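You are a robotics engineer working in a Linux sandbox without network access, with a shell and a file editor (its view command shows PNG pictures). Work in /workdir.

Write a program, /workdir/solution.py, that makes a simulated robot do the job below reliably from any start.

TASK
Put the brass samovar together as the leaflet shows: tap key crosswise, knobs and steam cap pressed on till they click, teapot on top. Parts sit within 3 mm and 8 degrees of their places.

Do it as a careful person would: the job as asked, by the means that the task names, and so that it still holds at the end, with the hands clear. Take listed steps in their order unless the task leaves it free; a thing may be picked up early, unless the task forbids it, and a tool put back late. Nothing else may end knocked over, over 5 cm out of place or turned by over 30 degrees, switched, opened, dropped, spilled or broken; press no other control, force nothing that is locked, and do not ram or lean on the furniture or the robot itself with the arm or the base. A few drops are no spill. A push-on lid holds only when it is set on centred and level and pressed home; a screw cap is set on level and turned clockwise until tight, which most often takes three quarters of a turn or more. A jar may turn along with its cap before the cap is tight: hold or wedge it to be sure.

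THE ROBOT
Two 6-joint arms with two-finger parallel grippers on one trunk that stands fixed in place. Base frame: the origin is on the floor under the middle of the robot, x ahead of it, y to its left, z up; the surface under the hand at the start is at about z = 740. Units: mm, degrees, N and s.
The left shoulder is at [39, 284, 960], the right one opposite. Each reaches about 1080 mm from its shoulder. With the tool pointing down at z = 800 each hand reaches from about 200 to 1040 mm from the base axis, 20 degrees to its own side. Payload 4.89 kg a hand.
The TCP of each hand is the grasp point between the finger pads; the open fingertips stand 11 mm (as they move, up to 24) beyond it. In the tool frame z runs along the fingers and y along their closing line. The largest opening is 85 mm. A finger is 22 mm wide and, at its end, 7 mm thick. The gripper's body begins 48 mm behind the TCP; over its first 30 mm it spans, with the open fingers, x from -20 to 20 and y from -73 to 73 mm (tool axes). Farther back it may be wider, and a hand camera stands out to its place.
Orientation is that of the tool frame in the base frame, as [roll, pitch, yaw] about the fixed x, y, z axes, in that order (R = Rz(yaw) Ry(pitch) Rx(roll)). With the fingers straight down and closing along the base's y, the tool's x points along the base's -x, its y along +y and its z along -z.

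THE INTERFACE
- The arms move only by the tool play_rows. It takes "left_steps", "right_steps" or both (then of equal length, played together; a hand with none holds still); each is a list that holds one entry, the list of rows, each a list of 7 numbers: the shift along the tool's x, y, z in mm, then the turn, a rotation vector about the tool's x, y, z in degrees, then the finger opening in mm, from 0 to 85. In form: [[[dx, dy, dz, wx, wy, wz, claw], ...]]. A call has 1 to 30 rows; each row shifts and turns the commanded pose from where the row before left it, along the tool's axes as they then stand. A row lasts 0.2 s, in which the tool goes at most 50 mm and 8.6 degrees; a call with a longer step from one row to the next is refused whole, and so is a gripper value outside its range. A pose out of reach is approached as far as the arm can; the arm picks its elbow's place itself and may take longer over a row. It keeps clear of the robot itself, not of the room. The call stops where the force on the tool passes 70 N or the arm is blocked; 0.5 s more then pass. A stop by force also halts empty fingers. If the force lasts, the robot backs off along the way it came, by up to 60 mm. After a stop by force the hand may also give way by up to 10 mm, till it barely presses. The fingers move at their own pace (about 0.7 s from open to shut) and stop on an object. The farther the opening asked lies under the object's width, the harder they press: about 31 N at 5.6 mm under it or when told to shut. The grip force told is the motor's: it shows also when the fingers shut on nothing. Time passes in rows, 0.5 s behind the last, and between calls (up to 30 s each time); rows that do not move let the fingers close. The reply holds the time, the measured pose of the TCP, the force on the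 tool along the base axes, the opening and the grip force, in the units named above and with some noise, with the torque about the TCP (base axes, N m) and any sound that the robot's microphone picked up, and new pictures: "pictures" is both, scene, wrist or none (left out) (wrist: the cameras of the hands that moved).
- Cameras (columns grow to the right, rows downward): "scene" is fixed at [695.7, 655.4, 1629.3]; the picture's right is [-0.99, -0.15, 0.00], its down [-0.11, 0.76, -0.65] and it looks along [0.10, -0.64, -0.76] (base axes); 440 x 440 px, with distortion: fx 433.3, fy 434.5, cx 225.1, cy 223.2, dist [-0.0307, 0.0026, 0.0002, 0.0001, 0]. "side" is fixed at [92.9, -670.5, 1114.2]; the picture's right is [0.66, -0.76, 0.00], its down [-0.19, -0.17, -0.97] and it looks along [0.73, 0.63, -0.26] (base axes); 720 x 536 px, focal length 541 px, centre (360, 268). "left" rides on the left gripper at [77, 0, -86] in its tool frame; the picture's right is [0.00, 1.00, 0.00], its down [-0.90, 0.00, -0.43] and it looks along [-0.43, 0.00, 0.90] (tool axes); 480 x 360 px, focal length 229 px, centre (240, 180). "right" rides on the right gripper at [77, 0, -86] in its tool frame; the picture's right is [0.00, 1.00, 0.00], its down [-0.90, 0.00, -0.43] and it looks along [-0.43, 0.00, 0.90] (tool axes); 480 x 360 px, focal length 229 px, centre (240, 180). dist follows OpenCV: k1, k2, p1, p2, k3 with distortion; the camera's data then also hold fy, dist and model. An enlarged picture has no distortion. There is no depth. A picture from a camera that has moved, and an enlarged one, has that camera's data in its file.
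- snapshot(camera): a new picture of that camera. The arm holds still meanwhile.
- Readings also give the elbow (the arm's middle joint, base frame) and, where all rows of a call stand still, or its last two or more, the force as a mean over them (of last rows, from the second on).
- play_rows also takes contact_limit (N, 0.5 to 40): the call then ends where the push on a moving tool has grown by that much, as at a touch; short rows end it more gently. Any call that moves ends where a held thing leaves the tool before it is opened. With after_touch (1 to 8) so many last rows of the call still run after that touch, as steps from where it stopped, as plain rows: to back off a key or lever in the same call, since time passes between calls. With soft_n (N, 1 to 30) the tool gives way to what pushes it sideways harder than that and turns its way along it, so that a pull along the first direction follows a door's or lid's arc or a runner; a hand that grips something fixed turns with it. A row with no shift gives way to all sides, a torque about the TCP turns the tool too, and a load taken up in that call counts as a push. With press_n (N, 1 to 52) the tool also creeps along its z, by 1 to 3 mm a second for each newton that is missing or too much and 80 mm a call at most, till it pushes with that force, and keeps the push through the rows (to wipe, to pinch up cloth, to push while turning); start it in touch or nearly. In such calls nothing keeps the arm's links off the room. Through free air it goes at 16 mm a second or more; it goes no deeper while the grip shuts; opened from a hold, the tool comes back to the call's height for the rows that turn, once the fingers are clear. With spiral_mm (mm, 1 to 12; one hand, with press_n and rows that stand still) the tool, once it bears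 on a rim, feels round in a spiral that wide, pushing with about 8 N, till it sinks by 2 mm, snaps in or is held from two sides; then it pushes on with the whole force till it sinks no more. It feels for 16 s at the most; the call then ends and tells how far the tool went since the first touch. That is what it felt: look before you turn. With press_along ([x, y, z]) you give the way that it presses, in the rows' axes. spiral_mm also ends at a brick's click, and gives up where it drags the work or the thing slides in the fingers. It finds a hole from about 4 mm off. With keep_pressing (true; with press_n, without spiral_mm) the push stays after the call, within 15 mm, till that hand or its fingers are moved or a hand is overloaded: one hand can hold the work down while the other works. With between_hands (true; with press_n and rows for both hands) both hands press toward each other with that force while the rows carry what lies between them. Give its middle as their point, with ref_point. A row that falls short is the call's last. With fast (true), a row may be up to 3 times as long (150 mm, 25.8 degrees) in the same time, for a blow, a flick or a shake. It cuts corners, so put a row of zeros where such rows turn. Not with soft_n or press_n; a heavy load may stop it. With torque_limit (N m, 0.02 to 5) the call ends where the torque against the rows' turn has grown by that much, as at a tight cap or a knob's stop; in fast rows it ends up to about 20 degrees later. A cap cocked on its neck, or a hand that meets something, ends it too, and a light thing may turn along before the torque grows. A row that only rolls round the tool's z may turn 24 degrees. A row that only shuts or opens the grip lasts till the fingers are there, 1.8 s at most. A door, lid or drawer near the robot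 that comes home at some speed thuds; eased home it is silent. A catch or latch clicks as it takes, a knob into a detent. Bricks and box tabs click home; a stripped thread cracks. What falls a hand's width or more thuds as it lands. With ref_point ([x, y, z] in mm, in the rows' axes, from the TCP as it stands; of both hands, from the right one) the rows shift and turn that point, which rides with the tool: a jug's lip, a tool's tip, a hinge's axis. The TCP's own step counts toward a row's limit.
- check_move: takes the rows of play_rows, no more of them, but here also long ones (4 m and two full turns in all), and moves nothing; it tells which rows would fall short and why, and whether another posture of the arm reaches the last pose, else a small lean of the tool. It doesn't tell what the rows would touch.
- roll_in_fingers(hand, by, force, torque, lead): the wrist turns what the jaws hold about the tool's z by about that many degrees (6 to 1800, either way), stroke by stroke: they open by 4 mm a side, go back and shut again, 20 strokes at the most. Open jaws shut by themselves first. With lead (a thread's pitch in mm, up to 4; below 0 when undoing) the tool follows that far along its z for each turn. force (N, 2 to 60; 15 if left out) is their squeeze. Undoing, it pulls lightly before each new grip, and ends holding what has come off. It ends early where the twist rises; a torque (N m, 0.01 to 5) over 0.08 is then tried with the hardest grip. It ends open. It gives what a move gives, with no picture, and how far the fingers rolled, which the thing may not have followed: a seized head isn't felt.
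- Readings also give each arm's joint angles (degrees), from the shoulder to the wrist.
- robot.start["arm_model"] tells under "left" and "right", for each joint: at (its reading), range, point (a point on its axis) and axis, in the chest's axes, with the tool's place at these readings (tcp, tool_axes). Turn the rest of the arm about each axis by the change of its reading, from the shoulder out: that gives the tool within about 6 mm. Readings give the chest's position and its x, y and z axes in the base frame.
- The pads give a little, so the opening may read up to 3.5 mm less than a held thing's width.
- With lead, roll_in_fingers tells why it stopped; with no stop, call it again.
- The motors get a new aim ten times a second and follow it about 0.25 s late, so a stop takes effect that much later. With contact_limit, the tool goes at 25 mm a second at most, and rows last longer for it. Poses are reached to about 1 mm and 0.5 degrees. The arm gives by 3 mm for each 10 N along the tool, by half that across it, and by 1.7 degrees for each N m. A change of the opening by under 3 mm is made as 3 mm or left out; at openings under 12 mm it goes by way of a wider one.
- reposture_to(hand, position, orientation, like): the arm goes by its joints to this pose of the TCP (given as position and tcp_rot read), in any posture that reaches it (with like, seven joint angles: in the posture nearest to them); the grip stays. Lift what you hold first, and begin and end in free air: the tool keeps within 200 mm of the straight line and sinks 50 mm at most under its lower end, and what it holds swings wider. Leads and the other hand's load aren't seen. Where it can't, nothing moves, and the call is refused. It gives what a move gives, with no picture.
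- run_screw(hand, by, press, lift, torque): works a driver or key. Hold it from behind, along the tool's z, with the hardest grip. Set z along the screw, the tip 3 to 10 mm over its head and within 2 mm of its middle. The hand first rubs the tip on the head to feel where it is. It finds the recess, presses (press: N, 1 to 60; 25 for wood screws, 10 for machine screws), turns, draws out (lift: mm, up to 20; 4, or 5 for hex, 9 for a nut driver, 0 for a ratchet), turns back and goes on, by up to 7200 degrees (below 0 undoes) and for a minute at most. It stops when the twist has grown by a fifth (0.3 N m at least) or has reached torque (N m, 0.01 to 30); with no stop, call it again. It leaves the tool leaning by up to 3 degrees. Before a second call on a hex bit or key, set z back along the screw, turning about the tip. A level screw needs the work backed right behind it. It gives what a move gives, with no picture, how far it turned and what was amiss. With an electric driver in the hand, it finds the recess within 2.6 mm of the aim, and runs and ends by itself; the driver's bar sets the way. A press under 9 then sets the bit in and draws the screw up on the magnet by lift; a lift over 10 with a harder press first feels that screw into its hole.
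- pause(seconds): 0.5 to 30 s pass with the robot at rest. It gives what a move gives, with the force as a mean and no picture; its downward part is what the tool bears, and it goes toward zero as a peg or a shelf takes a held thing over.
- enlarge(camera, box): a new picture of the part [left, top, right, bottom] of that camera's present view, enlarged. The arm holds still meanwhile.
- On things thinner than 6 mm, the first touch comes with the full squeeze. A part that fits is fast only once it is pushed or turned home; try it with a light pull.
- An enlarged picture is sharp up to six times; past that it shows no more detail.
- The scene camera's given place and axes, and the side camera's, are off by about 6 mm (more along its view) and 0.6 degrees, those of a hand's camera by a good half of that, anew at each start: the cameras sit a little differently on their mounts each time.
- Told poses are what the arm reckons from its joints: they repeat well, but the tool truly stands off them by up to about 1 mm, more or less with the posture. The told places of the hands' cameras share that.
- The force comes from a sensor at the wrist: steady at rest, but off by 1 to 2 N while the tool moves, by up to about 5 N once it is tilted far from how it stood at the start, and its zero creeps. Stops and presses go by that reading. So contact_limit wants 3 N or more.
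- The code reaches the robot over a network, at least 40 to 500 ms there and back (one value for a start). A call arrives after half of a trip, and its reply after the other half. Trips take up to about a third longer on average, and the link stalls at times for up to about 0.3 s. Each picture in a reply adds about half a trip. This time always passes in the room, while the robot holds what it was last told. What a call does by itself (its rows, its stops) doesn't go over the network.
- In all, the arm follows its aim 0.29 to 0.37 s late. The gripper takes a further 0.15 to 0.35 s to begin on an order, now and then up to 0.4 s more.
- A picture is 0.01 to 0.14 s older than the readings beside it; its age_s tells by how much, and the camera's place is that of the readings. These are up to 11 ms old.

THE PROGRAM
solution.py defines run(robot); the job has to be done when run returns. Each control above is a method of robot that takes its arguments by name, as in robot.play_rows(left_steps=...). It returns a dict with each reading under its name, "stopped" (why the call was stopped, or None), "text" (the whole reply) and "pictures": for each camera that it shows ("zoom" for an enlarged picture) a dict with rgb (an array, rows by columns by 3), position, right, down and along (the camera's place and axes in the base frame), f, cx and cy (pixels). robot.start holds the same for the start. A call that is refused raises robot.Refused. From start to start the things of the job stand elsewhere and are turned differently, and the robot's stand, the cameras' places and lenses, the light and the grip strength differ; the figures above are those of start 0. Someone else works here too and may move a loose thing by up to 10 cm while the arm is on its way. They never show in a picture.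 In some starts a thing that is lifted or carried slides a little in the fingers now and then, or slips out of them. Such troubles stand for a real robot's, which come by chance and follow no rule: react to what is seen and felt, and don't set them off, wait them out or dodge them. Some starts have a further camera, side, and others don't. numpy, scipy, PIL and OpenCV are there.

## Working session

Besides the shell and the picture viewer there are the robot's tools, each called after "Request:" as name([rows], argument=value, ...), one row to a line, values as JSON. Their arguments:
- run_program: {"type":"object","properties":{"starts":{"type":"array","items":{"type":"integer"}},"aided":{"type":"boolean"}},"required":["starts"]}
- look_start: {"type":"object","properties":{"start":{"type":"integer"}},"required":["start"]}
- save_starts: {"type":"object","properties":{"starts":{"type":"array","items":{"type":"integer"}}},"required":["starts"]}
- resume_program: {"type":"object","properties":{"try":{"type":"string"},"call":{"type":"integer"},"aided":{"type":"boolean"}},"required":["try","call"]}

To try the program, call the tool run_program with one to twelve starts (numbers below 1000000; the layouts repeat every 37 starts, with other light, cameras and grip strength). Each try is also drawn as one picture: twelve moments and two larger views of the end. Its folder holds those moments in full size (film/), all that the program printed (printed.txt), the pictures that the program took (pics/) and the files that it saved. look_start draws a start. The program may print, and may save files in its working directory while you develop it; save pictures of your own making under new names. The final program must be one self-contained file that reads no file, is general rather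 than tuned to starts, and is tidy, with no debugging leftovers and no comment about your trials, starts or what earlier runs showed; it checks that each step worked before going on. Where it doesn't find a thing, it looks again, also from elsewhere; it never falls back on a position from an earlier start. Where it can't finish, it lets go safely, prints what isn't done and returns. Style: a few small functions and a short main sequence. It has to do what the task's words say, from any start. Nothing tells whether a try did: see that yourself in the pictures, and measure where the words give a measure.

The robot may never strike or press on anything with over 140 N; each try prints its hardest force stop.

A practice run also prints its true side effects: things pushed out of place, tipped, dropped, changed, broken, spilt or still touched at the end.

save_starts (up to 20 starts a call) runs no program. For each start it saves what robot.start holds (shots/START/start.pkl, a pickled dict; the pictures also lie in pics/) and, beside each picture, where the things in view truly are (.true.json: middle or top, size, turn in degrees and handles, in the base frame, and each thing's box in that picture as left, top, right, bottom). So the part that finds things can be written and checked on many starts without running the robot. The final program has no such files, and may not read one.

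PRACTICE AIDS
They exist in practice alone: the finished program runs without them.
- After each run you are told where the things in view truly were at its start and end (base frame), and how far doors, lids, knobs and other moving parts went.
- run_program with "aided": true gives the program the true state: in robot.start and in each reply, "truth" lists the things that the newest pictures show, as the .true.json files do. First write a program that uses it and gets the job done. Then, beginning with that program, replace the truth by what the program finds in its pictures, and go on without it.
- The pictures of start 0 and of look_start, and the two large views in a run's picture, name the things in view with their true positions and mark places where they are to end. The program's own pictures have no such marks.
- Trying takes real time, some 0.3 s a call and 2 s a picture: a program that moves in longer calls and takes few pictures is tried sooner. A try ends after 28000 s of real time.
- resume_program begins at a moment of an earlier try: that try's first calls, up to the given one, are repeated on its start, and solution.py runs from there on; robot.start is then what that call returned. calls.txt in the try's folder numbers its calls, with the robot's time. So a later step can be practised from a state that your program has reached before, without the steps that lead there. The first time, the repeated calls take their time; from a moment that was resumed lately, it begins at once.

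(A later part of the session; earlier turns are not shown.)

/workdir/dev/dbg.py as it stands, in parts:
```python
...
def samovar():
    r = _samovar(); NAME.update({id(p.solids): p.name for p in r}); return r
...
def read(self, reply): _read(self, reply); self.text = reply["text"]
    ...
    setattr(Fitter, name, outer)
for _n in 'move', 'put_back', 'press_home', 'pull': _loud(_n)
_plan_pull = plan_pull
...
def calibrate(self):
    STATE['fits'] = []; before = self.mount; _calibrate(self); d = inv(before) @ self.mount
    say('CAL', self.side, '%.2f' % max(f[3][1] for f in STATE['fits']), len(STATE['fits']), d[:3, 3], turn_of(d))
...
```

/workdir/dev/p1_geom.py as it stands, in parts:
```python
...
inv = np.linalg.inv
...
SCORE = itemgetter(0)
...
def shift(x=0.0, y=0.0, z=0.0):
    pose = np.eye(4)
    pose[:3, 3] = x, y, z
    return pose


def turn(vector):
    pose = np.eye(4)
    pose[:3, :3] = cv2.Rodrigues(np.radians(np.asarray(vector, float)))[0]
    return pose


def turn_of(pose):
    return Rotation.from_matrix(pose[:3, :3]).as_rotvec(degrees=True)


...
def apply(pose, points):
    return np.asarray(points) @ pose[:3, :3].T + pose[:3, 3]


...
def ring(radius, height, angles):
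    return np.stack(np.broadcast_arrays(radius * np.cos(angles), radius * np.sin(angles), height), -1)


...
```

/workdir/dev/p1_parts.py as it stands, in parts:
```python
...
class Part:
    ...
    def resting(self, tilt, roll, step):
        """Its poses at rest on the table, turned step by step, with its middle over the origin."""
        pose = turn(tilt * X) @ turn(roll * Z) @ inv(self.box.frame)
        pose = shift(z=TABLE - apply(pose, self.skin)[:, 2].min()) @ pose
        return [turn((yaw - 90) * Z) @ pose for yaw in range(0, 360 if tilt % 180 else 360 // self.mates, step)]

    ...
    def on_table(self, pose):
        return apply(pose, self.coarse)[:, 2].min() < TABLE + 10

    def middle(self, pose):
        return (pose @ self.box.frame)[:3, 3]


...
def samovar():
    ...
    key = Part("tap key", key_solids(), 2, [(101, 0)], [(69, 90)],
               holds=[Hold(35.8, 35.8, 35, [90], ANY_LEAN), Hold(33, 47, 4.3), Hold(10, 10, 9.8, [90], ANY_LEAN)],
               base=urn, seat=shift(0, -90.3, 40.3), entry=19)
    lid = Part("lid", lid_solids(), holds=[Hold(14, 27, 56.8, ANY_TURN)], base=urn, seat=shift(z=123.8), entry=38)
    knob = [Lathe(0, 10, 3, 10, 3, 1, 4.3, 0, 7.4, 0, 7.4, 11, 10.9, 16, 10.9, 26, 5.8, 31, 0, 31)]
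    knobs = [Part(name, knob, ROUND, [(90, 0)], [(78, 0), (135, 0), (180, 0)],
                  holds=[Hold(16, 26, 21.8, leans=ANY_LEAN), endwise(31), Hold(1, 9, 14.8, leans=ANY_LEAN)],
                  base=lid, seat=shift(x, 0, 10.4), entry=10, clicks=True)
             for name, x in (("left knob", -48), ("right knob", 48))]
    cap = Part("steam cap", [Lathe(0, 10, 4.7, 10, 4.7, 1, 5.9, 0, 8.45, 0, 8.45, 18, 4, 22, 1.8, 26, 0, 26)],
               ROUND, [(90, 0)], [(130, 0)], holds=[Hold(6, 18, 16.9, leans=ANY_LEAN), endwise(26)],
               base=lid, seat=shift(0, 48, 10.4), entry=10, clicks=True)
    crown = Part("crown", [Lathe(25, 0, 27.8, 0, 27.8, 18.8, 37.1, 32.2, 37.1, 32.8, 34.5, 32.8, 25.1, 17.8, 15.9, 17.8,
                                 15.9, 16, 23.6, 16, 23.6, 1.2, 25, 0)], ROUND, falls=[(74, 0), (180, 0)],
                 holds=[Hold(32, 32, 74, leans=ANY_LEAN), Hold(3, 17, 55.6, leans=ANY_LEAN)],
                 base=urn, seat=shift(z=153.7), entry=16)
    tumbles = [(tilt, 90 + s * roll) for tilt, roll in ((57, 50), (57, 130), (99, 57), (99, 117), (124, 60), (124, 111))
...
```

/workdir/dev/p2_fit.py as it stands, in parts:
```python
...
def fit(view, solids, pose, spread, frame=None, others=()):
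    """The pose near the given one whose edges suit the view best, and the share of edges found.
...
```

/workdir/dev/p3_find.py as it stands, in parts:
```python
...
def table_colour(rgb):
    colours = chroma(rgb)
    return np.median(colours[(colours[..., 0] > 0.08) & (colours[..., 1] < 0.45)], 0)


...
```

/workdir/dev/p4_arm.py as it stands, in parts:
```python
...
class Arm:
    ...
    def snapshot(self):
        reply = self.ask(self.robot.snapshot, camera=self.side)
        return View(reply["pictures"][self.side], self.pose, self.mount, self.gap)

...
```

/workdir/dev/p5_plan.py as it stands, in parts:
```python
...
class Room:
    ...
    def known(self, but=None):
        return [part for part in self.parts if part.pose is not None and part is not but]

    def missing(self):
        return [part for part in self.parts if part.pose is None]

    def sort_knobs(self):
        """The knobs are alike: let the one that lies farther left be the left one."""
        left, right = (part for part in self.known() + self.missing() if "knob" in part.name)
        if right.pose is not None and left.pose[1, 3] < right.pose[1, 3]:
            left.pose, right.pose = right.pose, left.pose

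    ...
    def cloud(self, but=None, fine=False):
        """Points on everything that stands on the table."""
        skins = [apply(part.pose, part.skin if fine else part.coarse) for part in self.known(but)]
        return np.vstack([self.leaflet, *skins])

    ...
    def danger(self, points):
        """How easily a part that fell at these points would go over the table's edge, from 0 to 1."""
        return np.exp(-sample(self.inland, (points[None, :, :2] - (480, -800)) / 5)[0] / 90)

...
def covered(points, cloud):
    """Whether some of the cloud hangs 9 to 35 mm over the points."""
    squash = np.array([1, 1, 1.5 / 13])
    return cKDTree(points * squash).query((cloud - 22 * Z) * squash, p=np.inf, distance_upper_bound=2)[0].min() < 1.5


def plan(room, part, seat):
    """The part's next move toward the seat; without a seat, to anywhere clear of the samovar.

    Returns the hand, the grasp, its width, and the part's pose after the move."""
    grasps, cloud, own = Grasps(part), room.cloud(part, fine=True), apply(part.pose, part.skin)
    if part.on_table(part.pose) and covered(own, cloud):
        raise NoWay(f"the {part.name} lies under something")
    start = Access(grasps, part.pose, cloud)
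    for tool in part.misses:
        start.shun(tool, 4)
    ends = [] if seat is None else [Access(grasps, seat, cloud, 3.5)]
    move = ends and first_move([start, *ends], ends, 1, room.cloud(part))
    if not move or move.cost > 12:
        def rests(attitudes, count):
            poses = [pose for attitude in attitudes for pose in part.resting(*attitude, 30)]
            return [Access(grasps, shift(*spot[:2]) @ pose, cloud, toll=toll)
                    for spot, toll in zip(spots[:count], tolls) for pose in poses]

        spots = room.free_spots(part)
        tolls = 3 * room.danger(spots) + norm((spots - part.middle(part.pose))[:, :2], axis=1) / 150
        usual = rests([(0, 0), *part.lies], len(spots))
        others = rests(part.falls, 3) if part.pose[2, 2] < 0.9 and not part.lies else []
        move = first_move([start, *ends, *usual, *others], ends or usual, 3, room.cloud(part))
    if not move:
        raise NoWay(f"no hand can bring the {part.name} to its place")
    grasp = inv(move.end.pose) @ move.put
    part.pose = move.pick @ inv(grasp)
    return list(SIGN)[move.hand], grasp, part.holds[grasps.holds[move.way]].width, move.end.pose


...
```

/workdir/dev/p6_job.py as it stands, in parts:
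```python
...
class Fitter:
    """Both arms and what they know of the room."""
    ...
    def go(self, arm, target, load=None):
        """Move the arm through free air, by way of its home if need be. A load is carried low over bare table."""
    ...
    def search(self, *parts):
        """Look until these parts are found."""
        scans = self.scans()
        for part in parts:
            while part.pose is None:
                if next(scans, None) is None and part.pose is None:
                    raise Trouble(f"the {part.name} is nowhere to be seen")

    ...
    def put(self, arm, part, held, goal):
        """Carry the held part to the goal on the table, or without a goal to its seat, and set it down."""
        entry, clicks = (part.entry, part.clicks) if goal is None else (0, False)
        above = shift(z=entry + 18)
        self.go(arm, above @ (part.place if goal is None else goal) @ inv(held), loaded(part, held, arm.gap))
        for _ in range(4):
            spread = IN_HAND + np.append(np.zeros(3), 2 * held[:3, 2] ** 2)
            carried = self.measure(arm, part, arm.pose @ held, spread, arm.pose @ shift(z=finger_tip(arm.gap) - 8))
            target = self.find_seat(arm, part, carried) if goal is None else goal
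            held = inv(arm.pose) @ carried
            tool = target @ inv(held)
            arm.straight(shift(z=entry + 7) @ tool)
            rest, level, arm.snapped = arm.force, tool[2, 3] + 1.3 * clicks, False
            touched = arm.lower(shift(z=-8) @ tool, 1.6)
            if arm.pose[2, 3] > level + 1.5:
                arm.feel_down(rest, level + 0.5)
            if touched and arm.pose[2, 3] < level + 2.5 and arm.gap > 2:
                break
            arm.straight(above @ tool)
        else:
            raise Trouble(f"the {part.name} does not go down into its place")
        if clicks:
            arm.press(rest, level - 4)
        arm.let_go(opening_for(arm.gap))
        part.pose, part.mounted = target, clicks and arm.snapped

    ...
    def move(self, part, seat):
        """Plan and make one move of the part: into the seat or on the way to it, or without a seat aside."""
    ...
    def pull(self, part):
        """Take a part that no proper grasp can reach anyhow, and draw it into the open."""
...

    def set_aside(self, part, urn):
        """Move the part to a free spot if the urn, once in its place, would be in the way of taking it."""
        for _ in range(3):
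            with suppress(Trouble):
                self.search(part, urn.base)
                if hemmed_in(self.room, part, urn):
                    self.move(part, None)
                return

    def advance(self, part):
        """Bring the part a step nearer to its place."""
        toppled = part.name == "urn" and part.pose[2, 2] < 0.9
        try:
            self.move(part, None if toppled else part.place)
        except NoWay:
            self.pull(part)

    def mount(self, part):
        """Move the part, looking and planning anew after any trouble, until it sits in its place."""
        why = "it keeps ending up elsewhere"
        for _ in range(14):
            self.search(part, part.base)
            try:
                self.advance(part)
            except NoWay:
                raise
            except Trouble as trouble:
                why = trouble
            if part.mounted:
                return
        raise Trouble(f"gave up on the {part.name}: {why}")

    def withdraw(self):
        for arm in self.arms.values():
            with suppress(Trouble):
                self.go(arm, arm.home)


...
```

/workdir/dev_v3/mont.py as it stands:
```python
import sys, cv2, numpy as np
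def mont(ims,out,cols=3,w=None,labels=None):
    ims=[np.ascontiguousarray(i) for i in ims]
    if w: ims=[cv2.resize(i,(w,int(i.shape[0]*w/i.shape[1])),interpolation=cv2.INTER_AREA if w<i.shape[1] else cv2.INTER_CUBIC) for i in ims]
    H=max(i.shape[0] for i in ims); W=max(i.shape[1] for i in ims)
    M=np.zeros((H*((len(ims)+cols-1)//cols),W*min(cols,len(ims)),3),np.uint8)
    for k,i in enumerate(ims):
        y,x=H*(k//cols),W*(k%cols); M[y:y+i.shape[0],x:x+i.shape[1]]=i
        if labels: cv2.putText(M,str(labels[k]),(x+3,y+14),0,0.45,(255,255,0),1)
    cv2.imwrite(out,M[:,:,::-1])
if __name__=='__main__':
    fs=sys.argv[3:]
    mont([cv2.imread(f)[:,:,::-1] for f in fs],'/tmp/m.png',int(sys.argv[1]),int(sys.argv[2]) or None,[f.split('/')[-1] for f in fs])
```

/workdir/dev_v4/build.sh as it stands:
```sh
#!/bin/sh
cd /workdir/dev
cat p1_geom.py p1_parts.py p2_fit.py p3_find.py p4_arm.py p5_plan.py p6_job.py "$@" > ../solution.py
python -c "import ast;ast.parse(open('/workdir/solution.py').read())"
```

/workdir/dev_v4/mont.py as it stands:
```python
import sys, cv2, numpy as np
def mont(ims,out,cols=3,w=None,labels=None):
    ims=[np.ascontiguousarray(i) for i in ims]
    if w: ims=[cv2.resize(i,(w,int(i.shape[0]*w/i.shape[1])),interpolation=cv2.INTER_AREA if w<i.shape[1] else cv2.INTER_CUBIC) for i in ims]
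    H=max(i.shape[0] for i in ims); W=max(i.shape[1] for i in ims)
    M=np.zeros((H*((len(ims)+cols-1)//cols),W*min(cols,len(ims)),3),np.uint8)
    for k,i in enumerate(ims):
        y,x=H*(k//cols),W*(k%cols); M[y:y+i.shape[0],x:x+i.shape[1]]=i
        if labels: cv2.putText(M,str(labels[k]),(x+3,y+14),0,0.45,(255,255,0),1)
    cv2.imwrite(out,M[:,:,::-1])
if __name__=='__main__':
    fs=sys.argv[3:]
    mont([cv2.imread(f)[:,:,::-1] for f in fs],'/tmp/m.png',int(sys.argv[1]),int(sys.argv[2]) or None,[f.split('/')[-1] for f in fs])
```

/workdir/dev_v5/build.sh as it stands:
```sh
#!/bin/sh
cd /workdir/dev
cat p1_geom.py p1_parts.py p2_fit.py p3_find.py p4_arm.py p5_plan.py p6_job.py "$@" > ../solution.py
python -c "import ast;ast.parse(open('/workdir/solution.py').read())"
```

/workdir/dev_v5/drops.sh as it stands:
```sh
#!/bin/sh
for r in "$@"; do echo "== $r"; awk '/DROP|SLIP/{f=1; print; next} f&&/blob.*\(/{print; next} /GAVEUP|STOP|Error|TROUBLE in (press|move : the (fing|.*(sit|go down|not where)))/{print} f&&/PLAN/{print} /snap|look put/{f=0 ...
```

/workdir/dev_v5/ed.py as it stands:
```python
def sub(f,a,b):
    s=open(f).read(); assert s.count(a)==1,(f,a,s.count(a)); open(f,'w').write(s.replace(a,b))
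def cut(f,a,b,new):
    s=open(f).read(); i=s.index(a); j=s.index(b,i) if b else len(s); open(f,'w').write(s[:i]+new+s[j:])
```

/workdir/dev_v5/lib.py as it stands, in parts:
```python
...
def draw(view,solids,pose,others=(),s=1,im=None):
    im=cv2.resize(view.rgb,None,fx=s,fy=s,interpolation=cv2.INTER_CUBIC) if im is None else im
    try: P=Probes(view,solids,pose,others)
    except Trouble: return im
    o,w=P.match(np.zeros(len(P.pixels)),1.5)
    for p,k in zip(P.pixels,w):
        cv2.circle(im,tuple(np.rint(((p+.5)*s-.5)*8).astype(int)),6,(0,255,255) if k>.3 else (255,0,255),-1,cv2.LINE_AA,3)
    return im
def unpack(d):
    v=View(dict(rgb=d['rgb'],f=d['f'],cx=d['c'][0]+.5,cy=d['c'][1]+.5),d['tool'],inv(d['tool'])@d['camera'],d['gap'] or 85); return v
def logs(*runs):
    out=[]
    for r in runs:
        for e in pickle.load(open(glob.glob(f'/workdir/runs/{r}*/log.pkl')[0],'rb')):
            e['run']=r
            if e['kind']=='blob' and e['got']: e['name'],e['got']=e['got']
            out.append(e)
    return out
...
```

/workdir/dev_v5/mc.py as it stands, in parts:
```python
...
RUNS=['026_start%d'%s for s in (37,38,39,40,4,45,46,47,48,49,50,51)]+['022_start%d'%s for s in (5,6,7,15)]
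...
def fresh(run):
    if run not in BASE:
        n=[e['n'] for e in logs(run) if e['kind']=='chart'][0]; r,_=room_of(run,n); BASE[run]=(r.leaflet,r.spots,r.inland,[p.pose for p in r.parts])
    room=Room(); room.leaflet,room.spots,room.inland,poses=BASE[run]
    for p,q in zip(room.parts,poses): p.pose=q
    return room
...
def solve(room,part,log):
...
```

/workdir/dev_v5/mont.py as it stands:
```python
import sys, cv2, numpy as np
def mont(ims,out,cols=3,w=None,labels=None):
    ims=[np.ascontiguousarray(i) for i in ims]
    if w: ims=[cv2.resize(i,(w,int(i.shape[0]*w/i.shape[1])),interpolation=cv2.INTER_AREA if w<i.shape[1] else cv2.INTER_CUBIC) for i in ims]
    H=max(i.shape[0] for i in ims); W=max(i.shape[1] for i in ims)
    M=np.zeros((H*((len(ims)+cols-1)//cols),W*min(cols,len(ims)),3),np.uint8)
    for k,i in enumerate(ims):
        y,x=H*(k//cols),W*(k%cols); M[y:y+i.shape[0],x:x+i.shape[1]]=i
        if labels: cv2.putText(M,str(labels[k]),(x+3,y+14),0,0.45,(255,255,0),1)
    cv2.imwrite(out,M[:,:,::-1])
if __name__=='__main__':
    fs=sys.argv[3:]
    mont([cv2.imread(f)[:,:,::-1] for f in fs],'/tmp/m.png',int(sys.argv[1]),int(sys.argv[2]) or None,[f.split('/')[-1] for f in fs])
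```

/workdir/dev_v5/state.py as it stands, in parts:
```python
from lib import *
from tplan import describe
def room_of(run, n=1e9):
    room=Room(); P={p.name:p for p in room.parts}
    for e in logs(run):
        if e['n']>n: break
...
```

```bash
cd /workdir/dev && grep -v '  press \|DO put_back' ../runs/035_start198/dbg.txt | sed -n '/PLAN teapot/,$p' | sed 's/; the commanded.*//; s/array(//; s/ q6 *[-0-9]*//g; s/sup \(.... .... ....\)[ 0-9.]* d/sup \1 d/; s/  */ /g' | awk '/feel_down/{n++; if(n%4) next} !/ lower /||/touch/{print}' | cut -c1-140 | grep -v 'd \[-\?0\.[0-3]\? -\?0\.[0-3]\? -\?0\.[0-4]\? \?\]' | head -110
```

```text
 691 #258 PLAN teapot right w 47.6 SEAT az-31 tilt10 sp56 -> az30 tilt10 sp35 0.2s
 697 #260 look table teapot sup 0.78 0.78 0.78 d [0.4 0.2 0.7] [ 0. 0. -0.] at [ 878.6 -447.4 740.9] 
 709 #264 SLIP at [ 869.6 -442.5 844.2] in row 3 (right hand): the he []
 714 #267 TROUBLE in move : the part slipped out of the right hand
 719 #268 SCAN right [ 650.7 -339.2 1110. ] missing 1
 719 #270 blob [ 898.1 -460.6] ('teapot', '[ 880.2 -447.4 773.1]', 'tilt 0 yaw 29') 0.79 3s
 719 #271 PLAN teapot right w 47.6 SEAT az-51 tilt10 sp54 -> az10 tilt10 sp33 0.2s
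 744 #278 SLIP at [ 808.9 -423.4 847.2] in row 5 (right hand): the he []
 749 #281 TROUBLE in move : the part slipped out of the right hand
 754 #282 SCAN right [ 650. -339.8 1110.3] missing 1
 754 #284 blob [ 868.9 -452. ] ('teapot', '[ 851.4 -445.9 772.4]', 'tilt 0 yaw 37') 0.69 21s
 754 #285 PLAN teapot right w 47.6 SEAT az-13 tilt20 sp59 -> az40 tilt20 sp47 0.2s
 781 #287 look table teapot sup 0.77 0.77 0.77 d [-0.1 0.7 0.7] [-0. 0. 0.1] at [ 850.3 -445.5 740.8] 
 794 #291 SLIP at [ 847.4 -444. 843.7] in row 4 (right hand): the he []
 800 #294 TROUBLE in move : the part slipped out of the right hand
 804 #295 SCAN right [ 649. -339.9 1109.7] missing 1
 804 #297 blob [ 868.4 -446.4] ('teapot', '[ 849.7 -440.2 772.9]', 'tilt 0 yaw 40') 0.78 3s
 804 #298 PLAN teapot right w 47.6 SEAT az10 tilt20 sp56 -> az60 tilt20 sp44 0.2s
 814 #300 look table teapot sup 0.79 0.79 0.79 d [ 0.1 -0.5 1. ] [-0. 0. 0.1] at [ 849.2 -441.1 741. ] 
 832 #305 SLIP at [ 798.7 -155.8 993.8] in row 19 (right hand): the h ['heard: thud']
 838 #308 TROUBLE in move : the part slipped out of the right hand
 842 #309 SCAN right [ 649.7 -340.2 1110.6] missing 1
 842 #311 blob [ 671.5 -181.8] ('teapot', '[ 668. -187.4 773.1]', 'tilt 180 yaw 122') 0.66 3s
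 842 #312 look table teapot sup 0.76 0.76 0.76 d [-0.1 -0.4 0.8] [-0. 0. -0.1] at [ 668.3 -188.4 806.9] 
 842 #312 look table teapot sup 0.77 0.77 0.77 d [-0.2 -0.2 0.5] [-0. 0. 0.] at [ 668.1 -188.6 807.4] 
 842 #312 PLAN teapot right w 78.6 ('rest', [ 734.1, -304.4, 774.4]), 1) az-58 tilt40 sp34 -> az120 tilt80 sp31 5.1s
 858 #314 look table teapot sup 0.81 0.81 0.81 d [ 0.2 0.7 -0.8] [ 0. -0. -0.1] at [ 668.4 -187.9 806.7] 
 858 #314 look table teapot sup 0.81 0.81 0.81 d [ 0. -0. -0.] [ 0. -0. -0.] at [ 668.4 -187.9 806.7] 
 878 #320 look hand teapot sup 0.77 0.78 0.78 d [0.3 0.8 0.1] [-0.5 -1.4 -0.4] at [ 734.1 -304.1 794.3] 
 883 #322 lower z 790.2 to go [ 0.1 -0.1 -8.6] F [-2.9 -3.5 -3.7] gap 76.8 touch 
 887 #324 PLAN teapot left w 47.6 SEAT az-60 tilt30 sp46 -> az-90 tilt30 sp38 0.3s
 900 #327 look table teapot sup 0.30 0.27 0.32 d [ 7.6 4.9 -0.6] [0.2 0.8 3.8] at [ 741.7 -299.5 773.8] FAILED
 900 #327 TROUBLE in move : the teapot is not where it should be
 909 #328 SCAN left [ 649.3 339.9 1110.1] missing 1
 914 #330 SCAN left [ 649.6 89.5 1109.3] missing 1
 914 #332 blob [ 737.3 -306.5] ('teapot', '[ 722.4 -271.3 791. ]', 'tilt 135 yaw -54') 0.63 19s
 914 #333 look table teapot sup 0.62 0.59 0.59 d [ 1.2 -1.6 -1.3] [ 0.2 1.1 -0.5] at [ 712.2 -251.9 812.3] 
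 914 #333 look table teapot sup 0.67 0.67 0.67 d [ 0.7 -1. -1.2] [-0.1 0.3 -0.2] at [ 712.9 -252.9 811.2] 
 914 #333 PLAN teapot right w 78.6 ('rest', [ 734.1, -304.4, 774.4]), 1) az128 tilt36 sp39 -> az120 tilt40 sp46 3.5s
 953 #336 look table teapot sup 0.24 0.23 0.28 d [3.3 4.4 0.2] [-0.8 0. -4.3] at [ 716.2 -248.5 811.4] FAILED
 953 #336 TROUBLE in move : the teapot is not where it should be
 962 #337 SCAN right [ 650.4 -340.3 1110.4] missing 1
 962 #339 blob [ 734.1 -273.7] ('teapot', '[ 726.4 -282.4 779. ]', 'tilt 43 yaw -55') 0.71 20s
 962 #340 look table teapot sup 0.83 0.82 0.82 d [ 0. -0. 0.1] [ 0. -0. -0.] at [ 733.7 -303.1 754.4] 
 962 #340 PLAN teapot left w 47.6 SEAT az-73 tilt13 sp26 -> az-100 tilt30 sp29 0.3s
 1003 #343 look table teapot sup 0.78 0.78 0.78 d [ 1.6 -0.6 0.3] [-0.2 -0.2 0.3] at [ 735.2 -303.8 754.8] 
 1036 #350 look hand teapot sup 0.75 0.75 0.75 d [ 0.1 0. -0. ] [-0.3 -0.2 0.1] at [819.4 2.2 986.3] 
 1036 #351 look seat crown sup 0.55 0.55 0.55 d [ 0.6 -0.7 0.6] [ 0. -0. 0.] at [820.1 1.6 934.9] 
 1044 #353 lower z 1038.6 to go [ 0.3 0.4 -10.7] F [1.1 0.7 0.6] gap 47.3 touch 
 1048 #356 look put teapot sup 0.81 0.81 0.81 d [0.1 0.6 1.3] [ 0.5 -0.2 -0. ] at [820.2 2.2 954.1] 
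 1048 #356 PLAN teapot lid left w 16 SEAT az40 tilt20 sp57 -> az-31 tilt20 sp47 0.3s
 1056 #358 look table teapot lid sup 0.87 0.87 0.87 d [0.3 0.4 0.2] [ 0. -0. -0.] at [735.8 184.6 740.1] 
 1074 #363 SLIP at [ 817.8 109.9 1075.6] in row 17 (left hand): the he ['heard: thud, thud']
 1079 #366 TROUBLE in move : the part slipped out of the left hand
 1084 #367 SCAN left [ 649.8 339.9 1110.3] missing 1
 1084 #369 blob [777.6 302.3] ('teapot lid', '[775.1 299.2 753.6]', 'tilt 133 yaw 15') 0.64 0s
 1084 #369 PLAN teapot lid left w 50 ('rest', [774.4, 290.3, 764.4]), -1) az105 tilt3 sp59 -> az-120 tilt4 sp58 4.2s
 1094 #371 look table teapot lid sup 0.75 0.75 0.75 d [ 0.1 -0.2 -0.1] [-0.3 -0.1 0.3] at [772.4 309.9 764.1] 
 1119 #379 lower z 769.0 to go [ 0. -0.4 -9.1] F [0.3 0. 1.7] gap 49.3 touch 
 1123 #381 PLAN teapot lid left w 50 SEAT az-120 tilt44 sp44 -> az-1 tilt90 sp36 1.0s
 1128 #383 look table teapot lid sup 0.74 0.73 0.73 d [-1.3 -0.7 -0.8] [ 0.5 -0.5 -2. ] at [773.1 289.7 763.6] 
 1152 #390 look hand teapot lid sup 0.62 0.62 0.62 d [ 0.1 0.6 -0.1] [-0.8 -0.2 0.1] at [ 821.7 3.3 1036.5] 
 1152 #391 look seat teapot sup 0.66 0.66 0.66 d [-0.9 -1.5 1.3] [-0. 0. -0.1] at [819.3 0.9 953.5] 
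 1157 #393 lower z 1029.9 to go [ -1.5 -0.3 -11.9] F [ 0.2 -2. 1.8] gap 49.0 touch 
 1163 #397 feel_down z 1029.7 to go [ 0.4 -0.1 -4.3] F [ 0.9 -1.9 9.2] gap 49.0 
 1168 #401 look hand teapot lid sup 0.62 0.62 0.62 d [ 0.1 -0. -0.1] [ 0. 0.1 -0. ] at [ 819. 0.4 1037.8] 
 1168 #402 look seat teapot sup 0.66 0.66 0.65 d [0.1 0. 1.3] [-0. 0. -0.3] at [819.4 0.9 953.5] 
 1174 #404 lower z 1030.1 to go [ 0.3 0.5 -12.2] F [-0.1 -2.4 1.5] gap 49.0 touch 
 1177 #406 feel_down z 1030.0 to go [-0. -0.1 -1.4] F [ 0.2 -2.3 4.8] gap 49.0 
 1183 #410 feel_down z 1029.9 to go [ 0.2 -0.4 -1.4] F [ 0.8 -1.2 6. ] gap 49.0 
 1185 #413 look seat teapot sup 0.63 0.63 0.63 d [-0.2 -0. 1.2] [-0. 0. 0.1] at [819.2 0.8 953.3] 
 1191 #415 lower z 1030.1 to go [ -0.6 -0.6 -12.5] F [ 0.6 -2.1 2. ] gap 49.0 touch 
 1197 #419 feel_down z 1029.7 to go [ 0.4 -0.1 -4.1] F [ 1.4 -2.5 8.7] gap 49.0 
 1202 #424 look seat teapot sup 0.65 0.65 0.65 d [-0.2 -0. 1.3] [-0. 0. -0.1] at [818.9 0.8 953.5] 
 1207 #426 lower z 1029.9 to go [ -0.2 0.5 -11.9] F [ 0.7 -2. 1.6] gap 49.0 touch 
 1210 #428 feel_down z 1029.8 to go [ 0.2 0. -1.4] F [ 0.8 -2. 5. ] gap 49.0 
 1217 #432 feel_down z 1029.7 to go [ 0.6 0.1 -1.3] F [ 0.4 -1.7 4.4] gap 49.0 
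 1232 #437 lower z 766.2 to go [ -1.1 0.2 -26. ] F [1.6 0.6 1.2] gap 49.0 touch 
 1236 #439 TROUBLE in move : the teapot lid does not go down into its place
 1242 #440 SCAN left [ 650.9 338.4 1110.5] missing 1
 1242 #442 blob [781.1 292.1] ('teapot lid', '[778.8 299.3 753.5]', 'tilt 133 yaw 148') 0.62 0s
 1242 #442 PLAN teapot lid left w 50 SEAT az-122 tilt63 sp31 -> az-21 tilt70 sp59 1.9s
 1274 #451 look hand teapot lid sup 0.49 0.49 0.49 d [ 0.2 -0.3 0.3] [ 0.3 -0.1 -0.1] at [ 821.3 -0.1 1034.4] 
 1274 #452 look seat teapot sup 0.54 0.54 0.54 d [-0.2 -0. 1. ] [0. 0. 0.4] at [818.8 0.8 953.2] 
 1281 #454 lower z 1033.4 to go [ 0.1 -0.6 -8.3] F [ 1. -1. 0.6] gap 49.0 touch 
 1285 #457 look put teapot lid sup 0.50 0.50 0.50 d [ 0.8 -0.1 -0.5] [ 0.3 0.5 -0. ] at [ 819.5 0.7 1012.2] 
 1294 #459 END
```

```bash
cd /workdir/dev && grep -E 'look hand .* sup (0\.[0-5][0-9] ){1}' ../runs/0{27,28,29,30,31,32,33,34,35}_*/dbg.txt | sed 's#../runs/##; s#/dbg.txt##; s/  */ /g' | awk '{m=0; for(i=1;i<=NF;i++) if($i ~ /^0\.[0-9][0-9]$/ && $i>m) m=$i; if(m<0.5) print}' | cut -c1-150
```

```text
027_start78: 806 #309 look hand crown sup 0.20 0.21 0.17 d [-3.8 -0.1 -2. ] [-0.3 -0.9 -0.5] at [819.5 104.1 968.4] FAILED
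027_start80: 705 #249 look hand steam cap sup 0.06 0.06 0.07 d [-0.8 0.1 -0.6] [-0.3 -0.7 0.1] at [ 648.1 -153.5 767.3] FAILED
030_start155: 127 #59 look hand tap key sup 0.42 0.45 0.47 d [-4. 0.3 4.6] [ 0. -0. -0.3] at [785. 223.1 757.3] 
031_start161: 304 #120 look hand tap key sup 0.42 0.40 0.44 d [ 1. -0.9 0.4] [ 0.5 2. -0. ] at [661. 118.1 756.5] FAILED
031_start162: 1240 #486 look hand teapot lid sup 0.48 0.48 0.48 d [ 0.3 -0.1 2.1] [ 0.2 -2.3 -0.1] at [966.4 271.7 780.7] 
033_start164: 848 #297 look hand steam cap sup 0.04 0.07 0.08 d [0.1 0.2 0. ] [-0.6 0. -0. ] at [ 731.6 -146.2 767.3] FAILED
033_start186: 225 #110 look hand urn sup 0.17 0.21 0.30 d [2.9 0.3 1.2] [ 1.1 0.3 -0.3] at [1021.8 283.6 762.5] FAILED
035_start198: 1274 #451 look hand teapot lid sup 0.49 0.49 0.49 d [ 0.2 -0.3 0.3] [ 0.3 -0.1 -0.1] at [ 821.3 -0.1 1034.4] 
035_start200: 272 #99 look hand urn sup 0.27 0.41 0.30 d [1.2 0.1 1.8] [ 3.4 -6.3 -0.3] at [902.2 285.2 757.7] FAILED
```

```bash
cd /workdir/dev && cat > /tmp/h.py <<'E'
from lib import *
P={p.name:p for p in samovar()}
ims=[]
for run,n in [('027_start78',309),('030_start155',59),('031_start161',120),('033_start186',110),('035_start200',99),('035_start198',451)]:
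    e=[e for e in logs(run) if e['n']==n and e['kind']=='hand '][0]; v=unpack(e['view']); part=P[e['name']]; F=e['frame']; others=[(P[k].solids,p) for k,p in e['others']]
    res=[]
    for a in range(-42,43,7):
        try:
            p,s=fit(v,part.solids,F@turn(a*Y)@inv(F)@e['pose'],e['spread']*np.where(e['spread']<1,1,2),F,others); res.append((s,a,p))
        except Trouble: pass
    s,a,p=max(res,key=SCORE); p2,s2=fit(v,part.solids,p,e['spread']*2,F,others); d=inv(F)@p2@inv(e['pose'])@F
    print(run,n,e['name'],e['spread'],' '.join('%.2f'%r[0] for r in res),'|',a,'%.2f'%s2,d[:3,3],turn_of(d))
    cv2.imwrite('/tmp/h%d.png'%len(ims),draw(v,part.solids,p2,others)[...,::-1]); ims.append('/tmp/h%d.png'%len(ims))
E
PYTHONPATH=.:$PYTHONPATH python /tmp/h.py; python mont.py 3 480 /tmp/h[0-5].png
```

```text
027_start78 309 crown [1.  0.5 1.  1.5 2.  2.2] 0.19 0.20 0.20 0.20 0.19 0.20 0.21 0.21 0.21 0.25 0.28 0.60 0.63 | 42 0.63 [-0.34  0.02 -0.61] [-0.35 50.44  0.05]
030_start155 59 tap key [1.  0.5 1.  1.5 2.  2.2] 0.56 0.54 0.49 0.51 0.45 0.45 0.42 0.41 0.38 0.44 0.42 0.41 0.37 | -42 0.57 [-0.56  0.3   1.96] [ -0.08 -49.07  -0.59]
031_start161 120 tap key [1.   0.5  1.   1.82 2.   1.88] 0.56 0.57 0.54 0.48 0.42 0.41 0.50 0.42 0.50 0.55 0.54 0.49 0.46 | -35 0.58 [ 0.95 -0.95 -0.18] [  2.66 -34.64  -0.12]
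033_start186 110 urn [1.   0.5  1.   1.49 2.   2.21] 0.14 0.20 0.24 0.23 0.21 0.21 0.18 0.19 0.14 0.17 0.15 0.15 0.14 | -28 0.26 [11.33 -0.22  0.26] [  3.28 -21.03   5.54]
035_start200 99 urn [1.   0.5  1.   2.51 2.   1.19] 0.32 0.64 0.77 0.77 0.77 0.57 0.40 0.23 0.17 0.12 0.17 0.17 0.14 | -14 0.77 [ 1.45 -0.38  1.36] [  4.1  -21.51   3.99]
035_start198 451 teapot lid [1.   0.5  1.   2.76 2.   0.94] 0.29 0.28 0.30 0.30 0.27 0.49 0.49 0.50 0.32 0.25 0.21 0.24 0.14 | 7 0.49 [ 0.2  -0.31  0.24] [ 0.49 -0.08  0.02]
```

View /tmp/m.png

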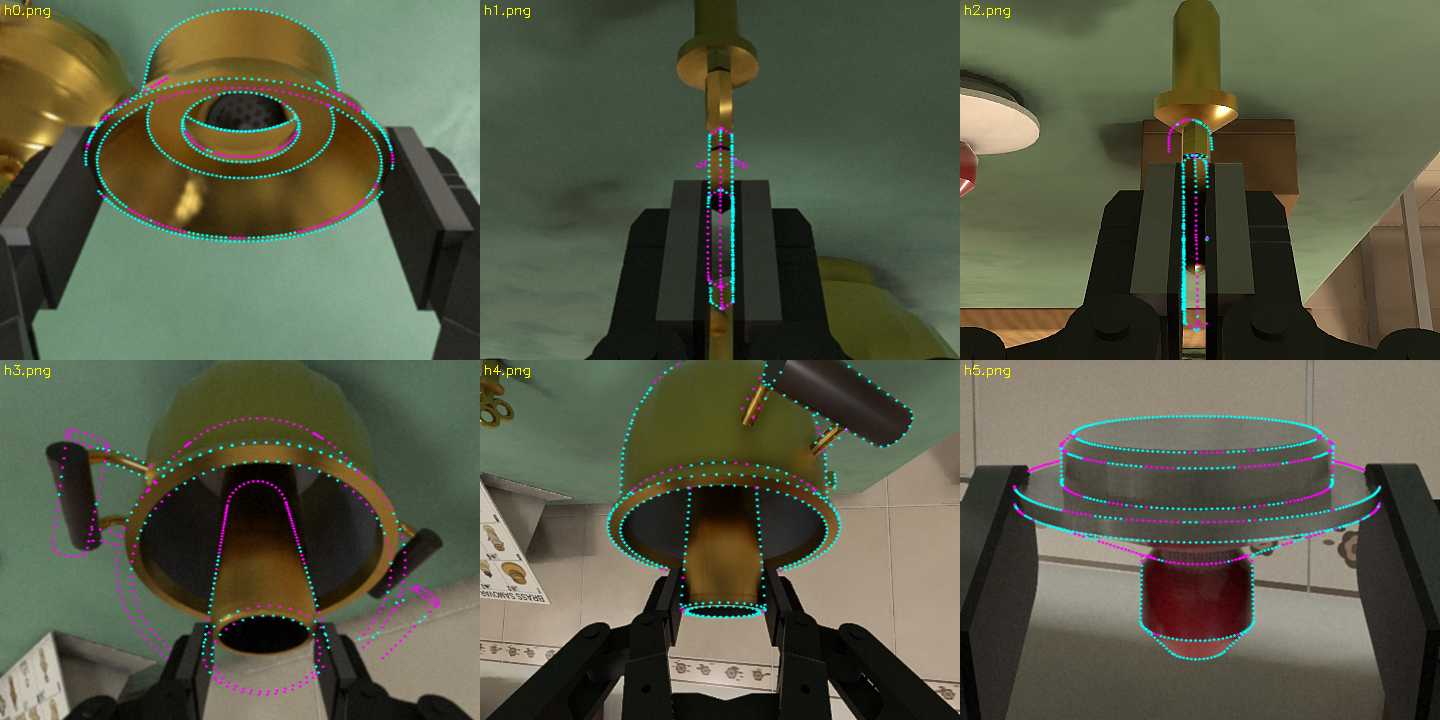

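```bash
cd /workdir/dev; python - <<'E'
from ed import *
sub('p5_plan.py','''    def sort_knobs(self):
''','''    def neighbours(self, part):
        """The loose parts that lie close to this one, the nearest first."""
        own = cKDTree(apply(part.pose, part.coarse))
        loose = [other for other in self.known(part) if other.base and not other.mounted]
        gaps = {other: own.query(apply(other.pose, other.coarse))[0].min() for other in loose}
        return [other for other in sorted(loose, key=gaps.get) if gaps[other] < 35]

    def sort_knobs(self):
''')
f='p6_job.py'
sub(f,'''        except NoWay:
            self.pull(part)

''','''        except NoWay:
            self.free(part)

''')
sub(f,'''    def set_aside(self, part, urn):
''','''    def free(self, part):
        """Get at a part that no proper grasp can reach: move a loose neighbour away, or else pull the part out."""
        for other in self.room.neighbours(part):
            try:
                return self.move(other, None)
            except NoWay:
                continue
            except Trouble:
                return self.search(other)
        return self.pull(part)

    def set_aside(self, part, urn):
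''')
sub(f,'for _ in range(14):','for _ in range(24):')
sub(f,'''        for _ in range(4):
            spread''','''        for slack in 2.5, 2.5, 5, 5:
            spread''')
sub(f,'if touched and arm.pose[2, 3] < level + 2.5 and arm.gap > 2:','if touched and arm.pose[2, 3] < level + slack and arm.gap > 2:')
sub('mc.py','''        except NoWay:
            try: side''','''        except NoWay:
            moved=False
            for o in room.neighbours(part):
                try: r=lib.plan(room,o,None)
                except NoWay: continue
                log.append('aside:%s%.0f'%(o.name,norm((r[3]-o.pose)[:2,3]))); o.pose=r[3]; moved=True; break
            if moved: continue
            try: side''')
E
cat > /tmp/n.py <<'E'
from mc import *
import re
room,P=room_of('035_start223'); part=P['steam cap']
for p in room.parts[2:room.parts.index(part)]: p.pose=p.place; p.mounted=True
log=[]; t=time.time(); print(solve(room,part,log),log,time.time()-t)
E
cat > /tmp/n2.py <<'E'
"""parts that end up touching another thing"""
from mc import *
lo,hi=int(sys.argv[1]),int(sys.argv[2])
for seed in range(lo,hi,2):
    rng=np.random.default_rng(seed); name=['steam cap','left knob','tap key','right knob','grate','teapot lid','crown','lid','teapot'][(seed//2)%9]
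    room=fresh(RUNS[seed%len(RUNS)]); k=[p.name for p in room.parts].index(name); part=room.parts[k]
    if room.missing(): continue
    for p in room.parts[2:k]: p.pose=p.place; p.mounted=True
    cand=[room.parts[1],*room.parts[k+1:]]; other=cand[rng.integers(len(cand))]; part.pose=None; tree=cKDTree(room.cloud(fine=True))
    atts=[(0,0)]*(not part.lies)+list(part.lies)*3+[f for f in part.falls if f[0] not in (55,60,99)]; att=atts[rng.integers(len(atts))]
    d=ring(1,0,rng.uniform(0,6.28)); base=turn(rng.uniform(0,360)*Z)@part.resting(*att,360)[0]; pose=None
    for r in range(170,0,-2):
        q=shift(*(other.middle(other.pose)+r*d)[:2])@base
        gap=cKDTree(apply(other.pose,other.skin)).query(apply(q,part.skin))[0].min()
        if gap<2.5: break
        pose=q
    if pose is None or tree.query(apply(pose,part.skin))[0].min()<2 or room.danger(part.middle(pose)[None])[0]>.8: continue
    part.pose=pose; log=[]; t=time.time(); ok=solve(room,part,log)
    print(seed,name,att,'by',other.name,'OK' if ok else 'FAIL',' '.join(log),'%.0fs'%(time.time()-t),flush=True)
E
export OMP_NUM_THREADS=1 PYTHONPATH=.:$PYTHONPATH; python /tmp/n.py; (timeout 480 python /tmp/n2.py 0 72 > /tmp/a.txt 2>&1 &); timeout 480 python /tmp/n2.py 1 72 > /tmp/b.txt 2>&1; cat /tmp/a.txt /tmp/b.txt | grep -E 'FAIL|aside|pull|Error'; cat /tmp/a.txt /tmp/b.txt | wc -l
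```

```text
False ['NOPULL'] 1.1598238945007324
4 tap key (69, 90) by crown OK aside:crown51 l4>0 r35>seat 2s
6 right knob (78, 0) by crown OK aside:crown124 r22>seat 1s
8 grate (0, 0) by crown OK aside:crown130 r12>seat 1s
12 crown (0, 0) by teapot OK aside:teapot144 r74>seat 2s
22 tap key (101, 0) by teapot OK aside:teapot211 r35>seat 1s
26 grate (0, 0) by teapot OK aside:teapot195 r12>seat 1s
36 steam cap (90, 0) by crown OK aside:crown85 r17>0 l17>seat 13s
44 grate (0, 0) by steam cap OK pull130@60(az45/45) l12>seat 3s
46 teapot lid (134, 0) by key block OK pull130@60(az0/0) l50>seat 9s
50 lid (0, 0) by teapot OK aside:teapot69 r57>seat 2s
54 steam cap (90, 0) by crown OK aside:crown106 r17>0 r17>seat 13s
1 steam cap (90, 0) by crown OK aside:crown112 r17>0 r17>seat 10s
3 left knob (90, 0) by teapot OK aside:teapot121 r22>seat 6s
5 tap key (69, 90) by crown OK aside:crown110 r4>0 r35>seat 2s
19 steam cap (90, 0) by teapot OK aside:teapot57 r17>90 r17>0 r17>seat 22s
25 right knob (90, 0) by crown OK aside:crown92 r22>seat 1s
27 grate (132, 0) by key block OK pull130@75(az0/0) l58>55 l12>seat 7s
31 crown (180, 0) by teapot OK aside:teapot122 r56>74 r74>seat 4s
41 tap key (69, 90) by crown OK aside:crown54 r4>0 r35>seat 2s
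43 right knob (78, 0) by crown OK aside:crown155 r22>seat 1s
55 steam cap (130, 0) by teapot lid OK pull130@-60(az0/0) l17>90 l17>0 l17>seat 33s
57 left knob (135, 0) by key block OK pull130@-90(az0/0) l22>seat 9s
59 tap key (101, 0) by teapot OK aside:teapot198 r35>seat 1s
61 right knob (90, 0) by crown OK aside:crown113 r22>seat 1s
67 crown (74, 0) by teapot lid OK pull130@105(az-0/45) l74>seat 2s
61
```

```bash
cd /workdir/dev; cat > /tmp/n.py <<'E'
from mc import *
room,P=room_of('035_start223'); part=P['steam cap']
for p in room.parts[2:room.parts.index(part)]: p.pose=p.place; p.mounted=True
print([o.name for o in room.neighbours(part)], P['crown'].pose[:3,3], part.pose[:3,3])
try: print(lib.plan(room,P['crown'],None))
except Trouble as e: print(e)
print(cKDTree(apply(P['crown'].pose,P['crown'].skin)).query(apply(part.pose,part.skin))[0].min())
E
export OMP_NUM_THREADS=1 PYTHONPATH=.:$PYTHONPATH; python /tmp/n.py; python mont.py 1 480 ../runs/035_start223/f253.jpg
```

```text
['crown'] [ 712.52 -330.    739.14] [ 725.31 -292.8   748.3 ]
the crown lies under something
0.25304492325755723
```

View /tmp/m.png

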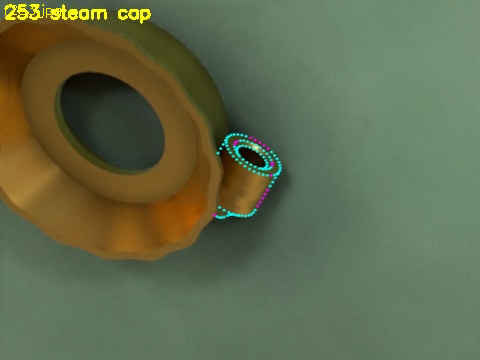

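```bash
cd /workdir/dev; python - <<'E'
from ed import *
sub('p5_plan.py','if part.on_table(part.pose) and covered(own, cloud):','if seat is not None and part.on_table(part.pose) and covered(own, cloud):')
sub('dbg.py',"'press_home', 'pull': _loud","'press_home', 'pull', 'free': _loud")
s=open('/tmp/n2.py').read().replace('gap<2.5','gap<1.0').replace('range(170,0,-2)','np.arange(170,0,-.7)').replace('.min()<2 or','.min()<.9 or')
open('/tmp/n2.py','w').write(s)
E
cat >> /tmp/n.py <<'E'
log=[]; print(solve(room,part,log),log)
E
export OMP_NUM_THREADS=1 PYTHONPATH=.:$PYTHONPATH; python /tmp/n.py | tail -1; (timeout 500 python /tmp/n2.py 100 220 > /tmp/a.txt 2>&1 &); timeout 500 python /tmp/n2.py 101 220 > /tmp/b.txt 2>&1; sleep 20; cat /tmp/a.txt /tmp/b.txt | grep -E 'FAIL|Error|aside.*aside|aside.*pull|pull.*pull'; cat /tmp/a.txt /tmp/b.txt | wc -l; ./build.sh dbg.py
```

```text
True ['aside:crown70', 'r17>90', 'r17>0', 'r17>seat']
112 tap key (101, 0) by lid OK aside:lid369 pull130@150(az-45/25) r35>101 r35>seat 5s
184 tap key (101, 0) by left knob FAIL NOPULL 10s
113 tap key (101, 0) by left knob FAIL NOPULL 7s
143 teapot (57, -40) by teapot lid FAIL aside:teapot lid210 pull70@30(az0/0) aside:teapot lid63 pull70@30(az0/0) pull130@0(az-60/25) pull130@180(az-60/25) pull130@0(az-60/25) pull130@180(az-60/25) 65s
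179 teapot (124, 201) by teapot lid OK aside:teapot lid189 pull70@-135(az15/25) r79>180 r79>60 l48>seat 52s
203 tap key (69, 90) by left knob OK aside:teapot lid171 pull130@60(az0/0) l4>0 l35>seat 28s
207 grate (0, 0) by urn FAIL aside:urn292 NOPULL 17s
102
```

```bash
cd /workdir/dev; pgrep -af n2.py; grep -c . ../solution.py; grep -n "def free\b\|def free(" ../solution.py; cat > /tmp/n3.py <<'E'
src=open('/tmp/n2.py').read()
src=src.replace("for seed in range(lo,hi,2):","for seed in (lo,):").replace("part.pose=pose; log=[]","""part.pose=pose; print('part',part.middle(pose).round(),'axis',pose[:3,2].round(2),'other',other.middle(other.pose).round(),'stand',room.parts[0].pose[:2,3].round(),'urn',room.parts[3].pose[:2,3].round(),[o.name for o in room.neighbours(part)]); log=[]""")
exec(src)
E
export OMP_NUM_THREADS=1 PYTHONPATH=.:$PYTHONPATH; for s in 184 113 207 143; do timeout 200 python /tmp/n3.py $s 0 | cut -c1-200; done
```

```text
1351
1435:    def free(self, part):
part [864. 136. 748.] axis [-0.72  0.67 -0.19] other [890. 151. 751.] stand [820.  49.] urn [820.  49.] ['left knob']
184 tap key (101, 0) by left knob FAIL NOPULL 10s
part [1016.   45.  748.] axis [-0.6  -0.77 -0.19] other [994.  14. 751.] stand [870. -51.] urn [870. -51.] ['left knob']
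113 tap key (101, 0) by left knob FAIL NOPULL 7s
part [1045.  135.  755.] axis [0. 0. 1.] other [1098.  133.  825.] stand [ 874. -100.] urn [1096.  104.] ['urn']
207 grate (0, 0) by urn FAIL aside:urn292 NOPULL 17s
part [742.  25. 775.] axis [0.84 0.03 0.54] other [693.  33. 756.] stand [ 874. -100.] urn [ 874. -100.] ['teapot lid']
143 teapot (57, -40) by teapot lid FAIL aside:teapot lid210 pull70@30(az0/0) aside:teapot lid63 pull70@30(az0/0) pull130@0(az-60/25) pull130@180(az-60/25) pull130@0(az-60/25) pull130@180(az-60/25) 67s
```

```bash
cd /workdir/dev; cat > /tmp/mk.py <<'E'
from state import *
import base64,zlib
room,P=room_of('035_start223',248)
k=[p.name for p in room.parts].index('steam cap')
for p in room.parts[2:k]:
    if p.on_table(p.pose) or 'knob' in p.name: p.pose=p.place
P['steam cap'].pose=None
blob=base64.b64encode(zlib.compress(pickle.dumps((room.leaflet,room.spots,room.inland,[p.pose for p in room.parts])))).decode()
open('/tmp/resume.py','w').write(f'''
import base64, zlib
def _run(robot):
    still=[[[0,0,0,0,0,0,85]]*2]
    robot.start=robot.play_rows(left_steps=still,right_steps=still,pictures="wrist")
    fitter=Fitter(robot); room=fitter.room
    room.leaflet,room.spots,room.inland,poses=pickle.loads(zlib.decompress(base64.b64decode("{blob}")))
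    for i,(p,q) in enumerate(zip(room.parts,poses)): p.pose=q; p.mounted=2<=i<{k}
    for arm in fitter.arms.values():
        fitter.go(arm,arm.home); arm.calibrate(); arm.green=table_colour(arm.snapshot().rgb)
    for p in room.parts[{k}:]: fitter.mount(p)
    fitter.withdraw()
''')
E
OMP_NUM_THREADS=1 PYTHONPATH=.:$PYTHONPATH python /tmp/mk.py && ./build.sh dbg.py /tmp/resume.py
```

```text
(no output)
```

Request:
resume_program(try="035_start223", call=249)

```text
start 223: the program ran to its end; ended at 1050 s after 148 calls; force stops 0; side effects: none; picture: runs/038_start223/film.png
truly, at the start (base frame, mm): fire grate middle [759.0, -9.0, 755.0], turned -71.0 degrees; samovar urn middle [1021.0, 175.0, 824.0], turned 90.0 degrees; tap key middle [720.0, 216.0, 748.0], turned 88.0 degrees; samovar lid middle [856.0, -213.0, 753.0], turned -95.0 degrees; samovar crown middle [714.0, -331.0, 756.0], turned 161.0 degrees; small teapot middle [853.0, -467.0, 773.0], turned 179.0 degrees; small teapot lid middle [669.0, 349.0, 755.0], turned 68.0 degrees; lid knob middle [747.0, -77.0, 751.0], turned 98.0 degrees; lid knob middle [993.0, 15.0, 751.0], turned -53.0 degrees; steam cap middle [755.0, -150.0, 748.0], turned 68.0 degrees; samovar stand middle [870.0, -50.0, 767.0], turned -90.0 degrees; key block middle [796.0, 241.0, 753.0], turned -94.0 degrees
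truly, at the end (base frame, mm): fire grate middle [868.0, -51.0, 785.0], turned -80.0 degrees; samovar urn middle [842.0, -50.0, 865.0], turned -90.0 degrees; tap key middle [781.0, -50.0, 848.0], turned -85.0 degrees; samovar lid middle [870.0, -51.0, 918.0], turned -90.0 degrees; samovar crown middle [871.0, -50.0, 951.0], turned 63.0 degrees; small teapot middle [871.0, -50.0, 986.0], turned -89.0 degrees; small teapot lid middle [870.0, -51.0, 1027.0], turned 34.0 degrees; lid knob middle [871.0, -99.0, 931.0], turned -119.0 degrees; lid knob middle [870.0, -3.0, 931.0], turned 76.0 degrees; steam cap middle [918.0, -51.0, 928.0], turned -161.0 degrees
```

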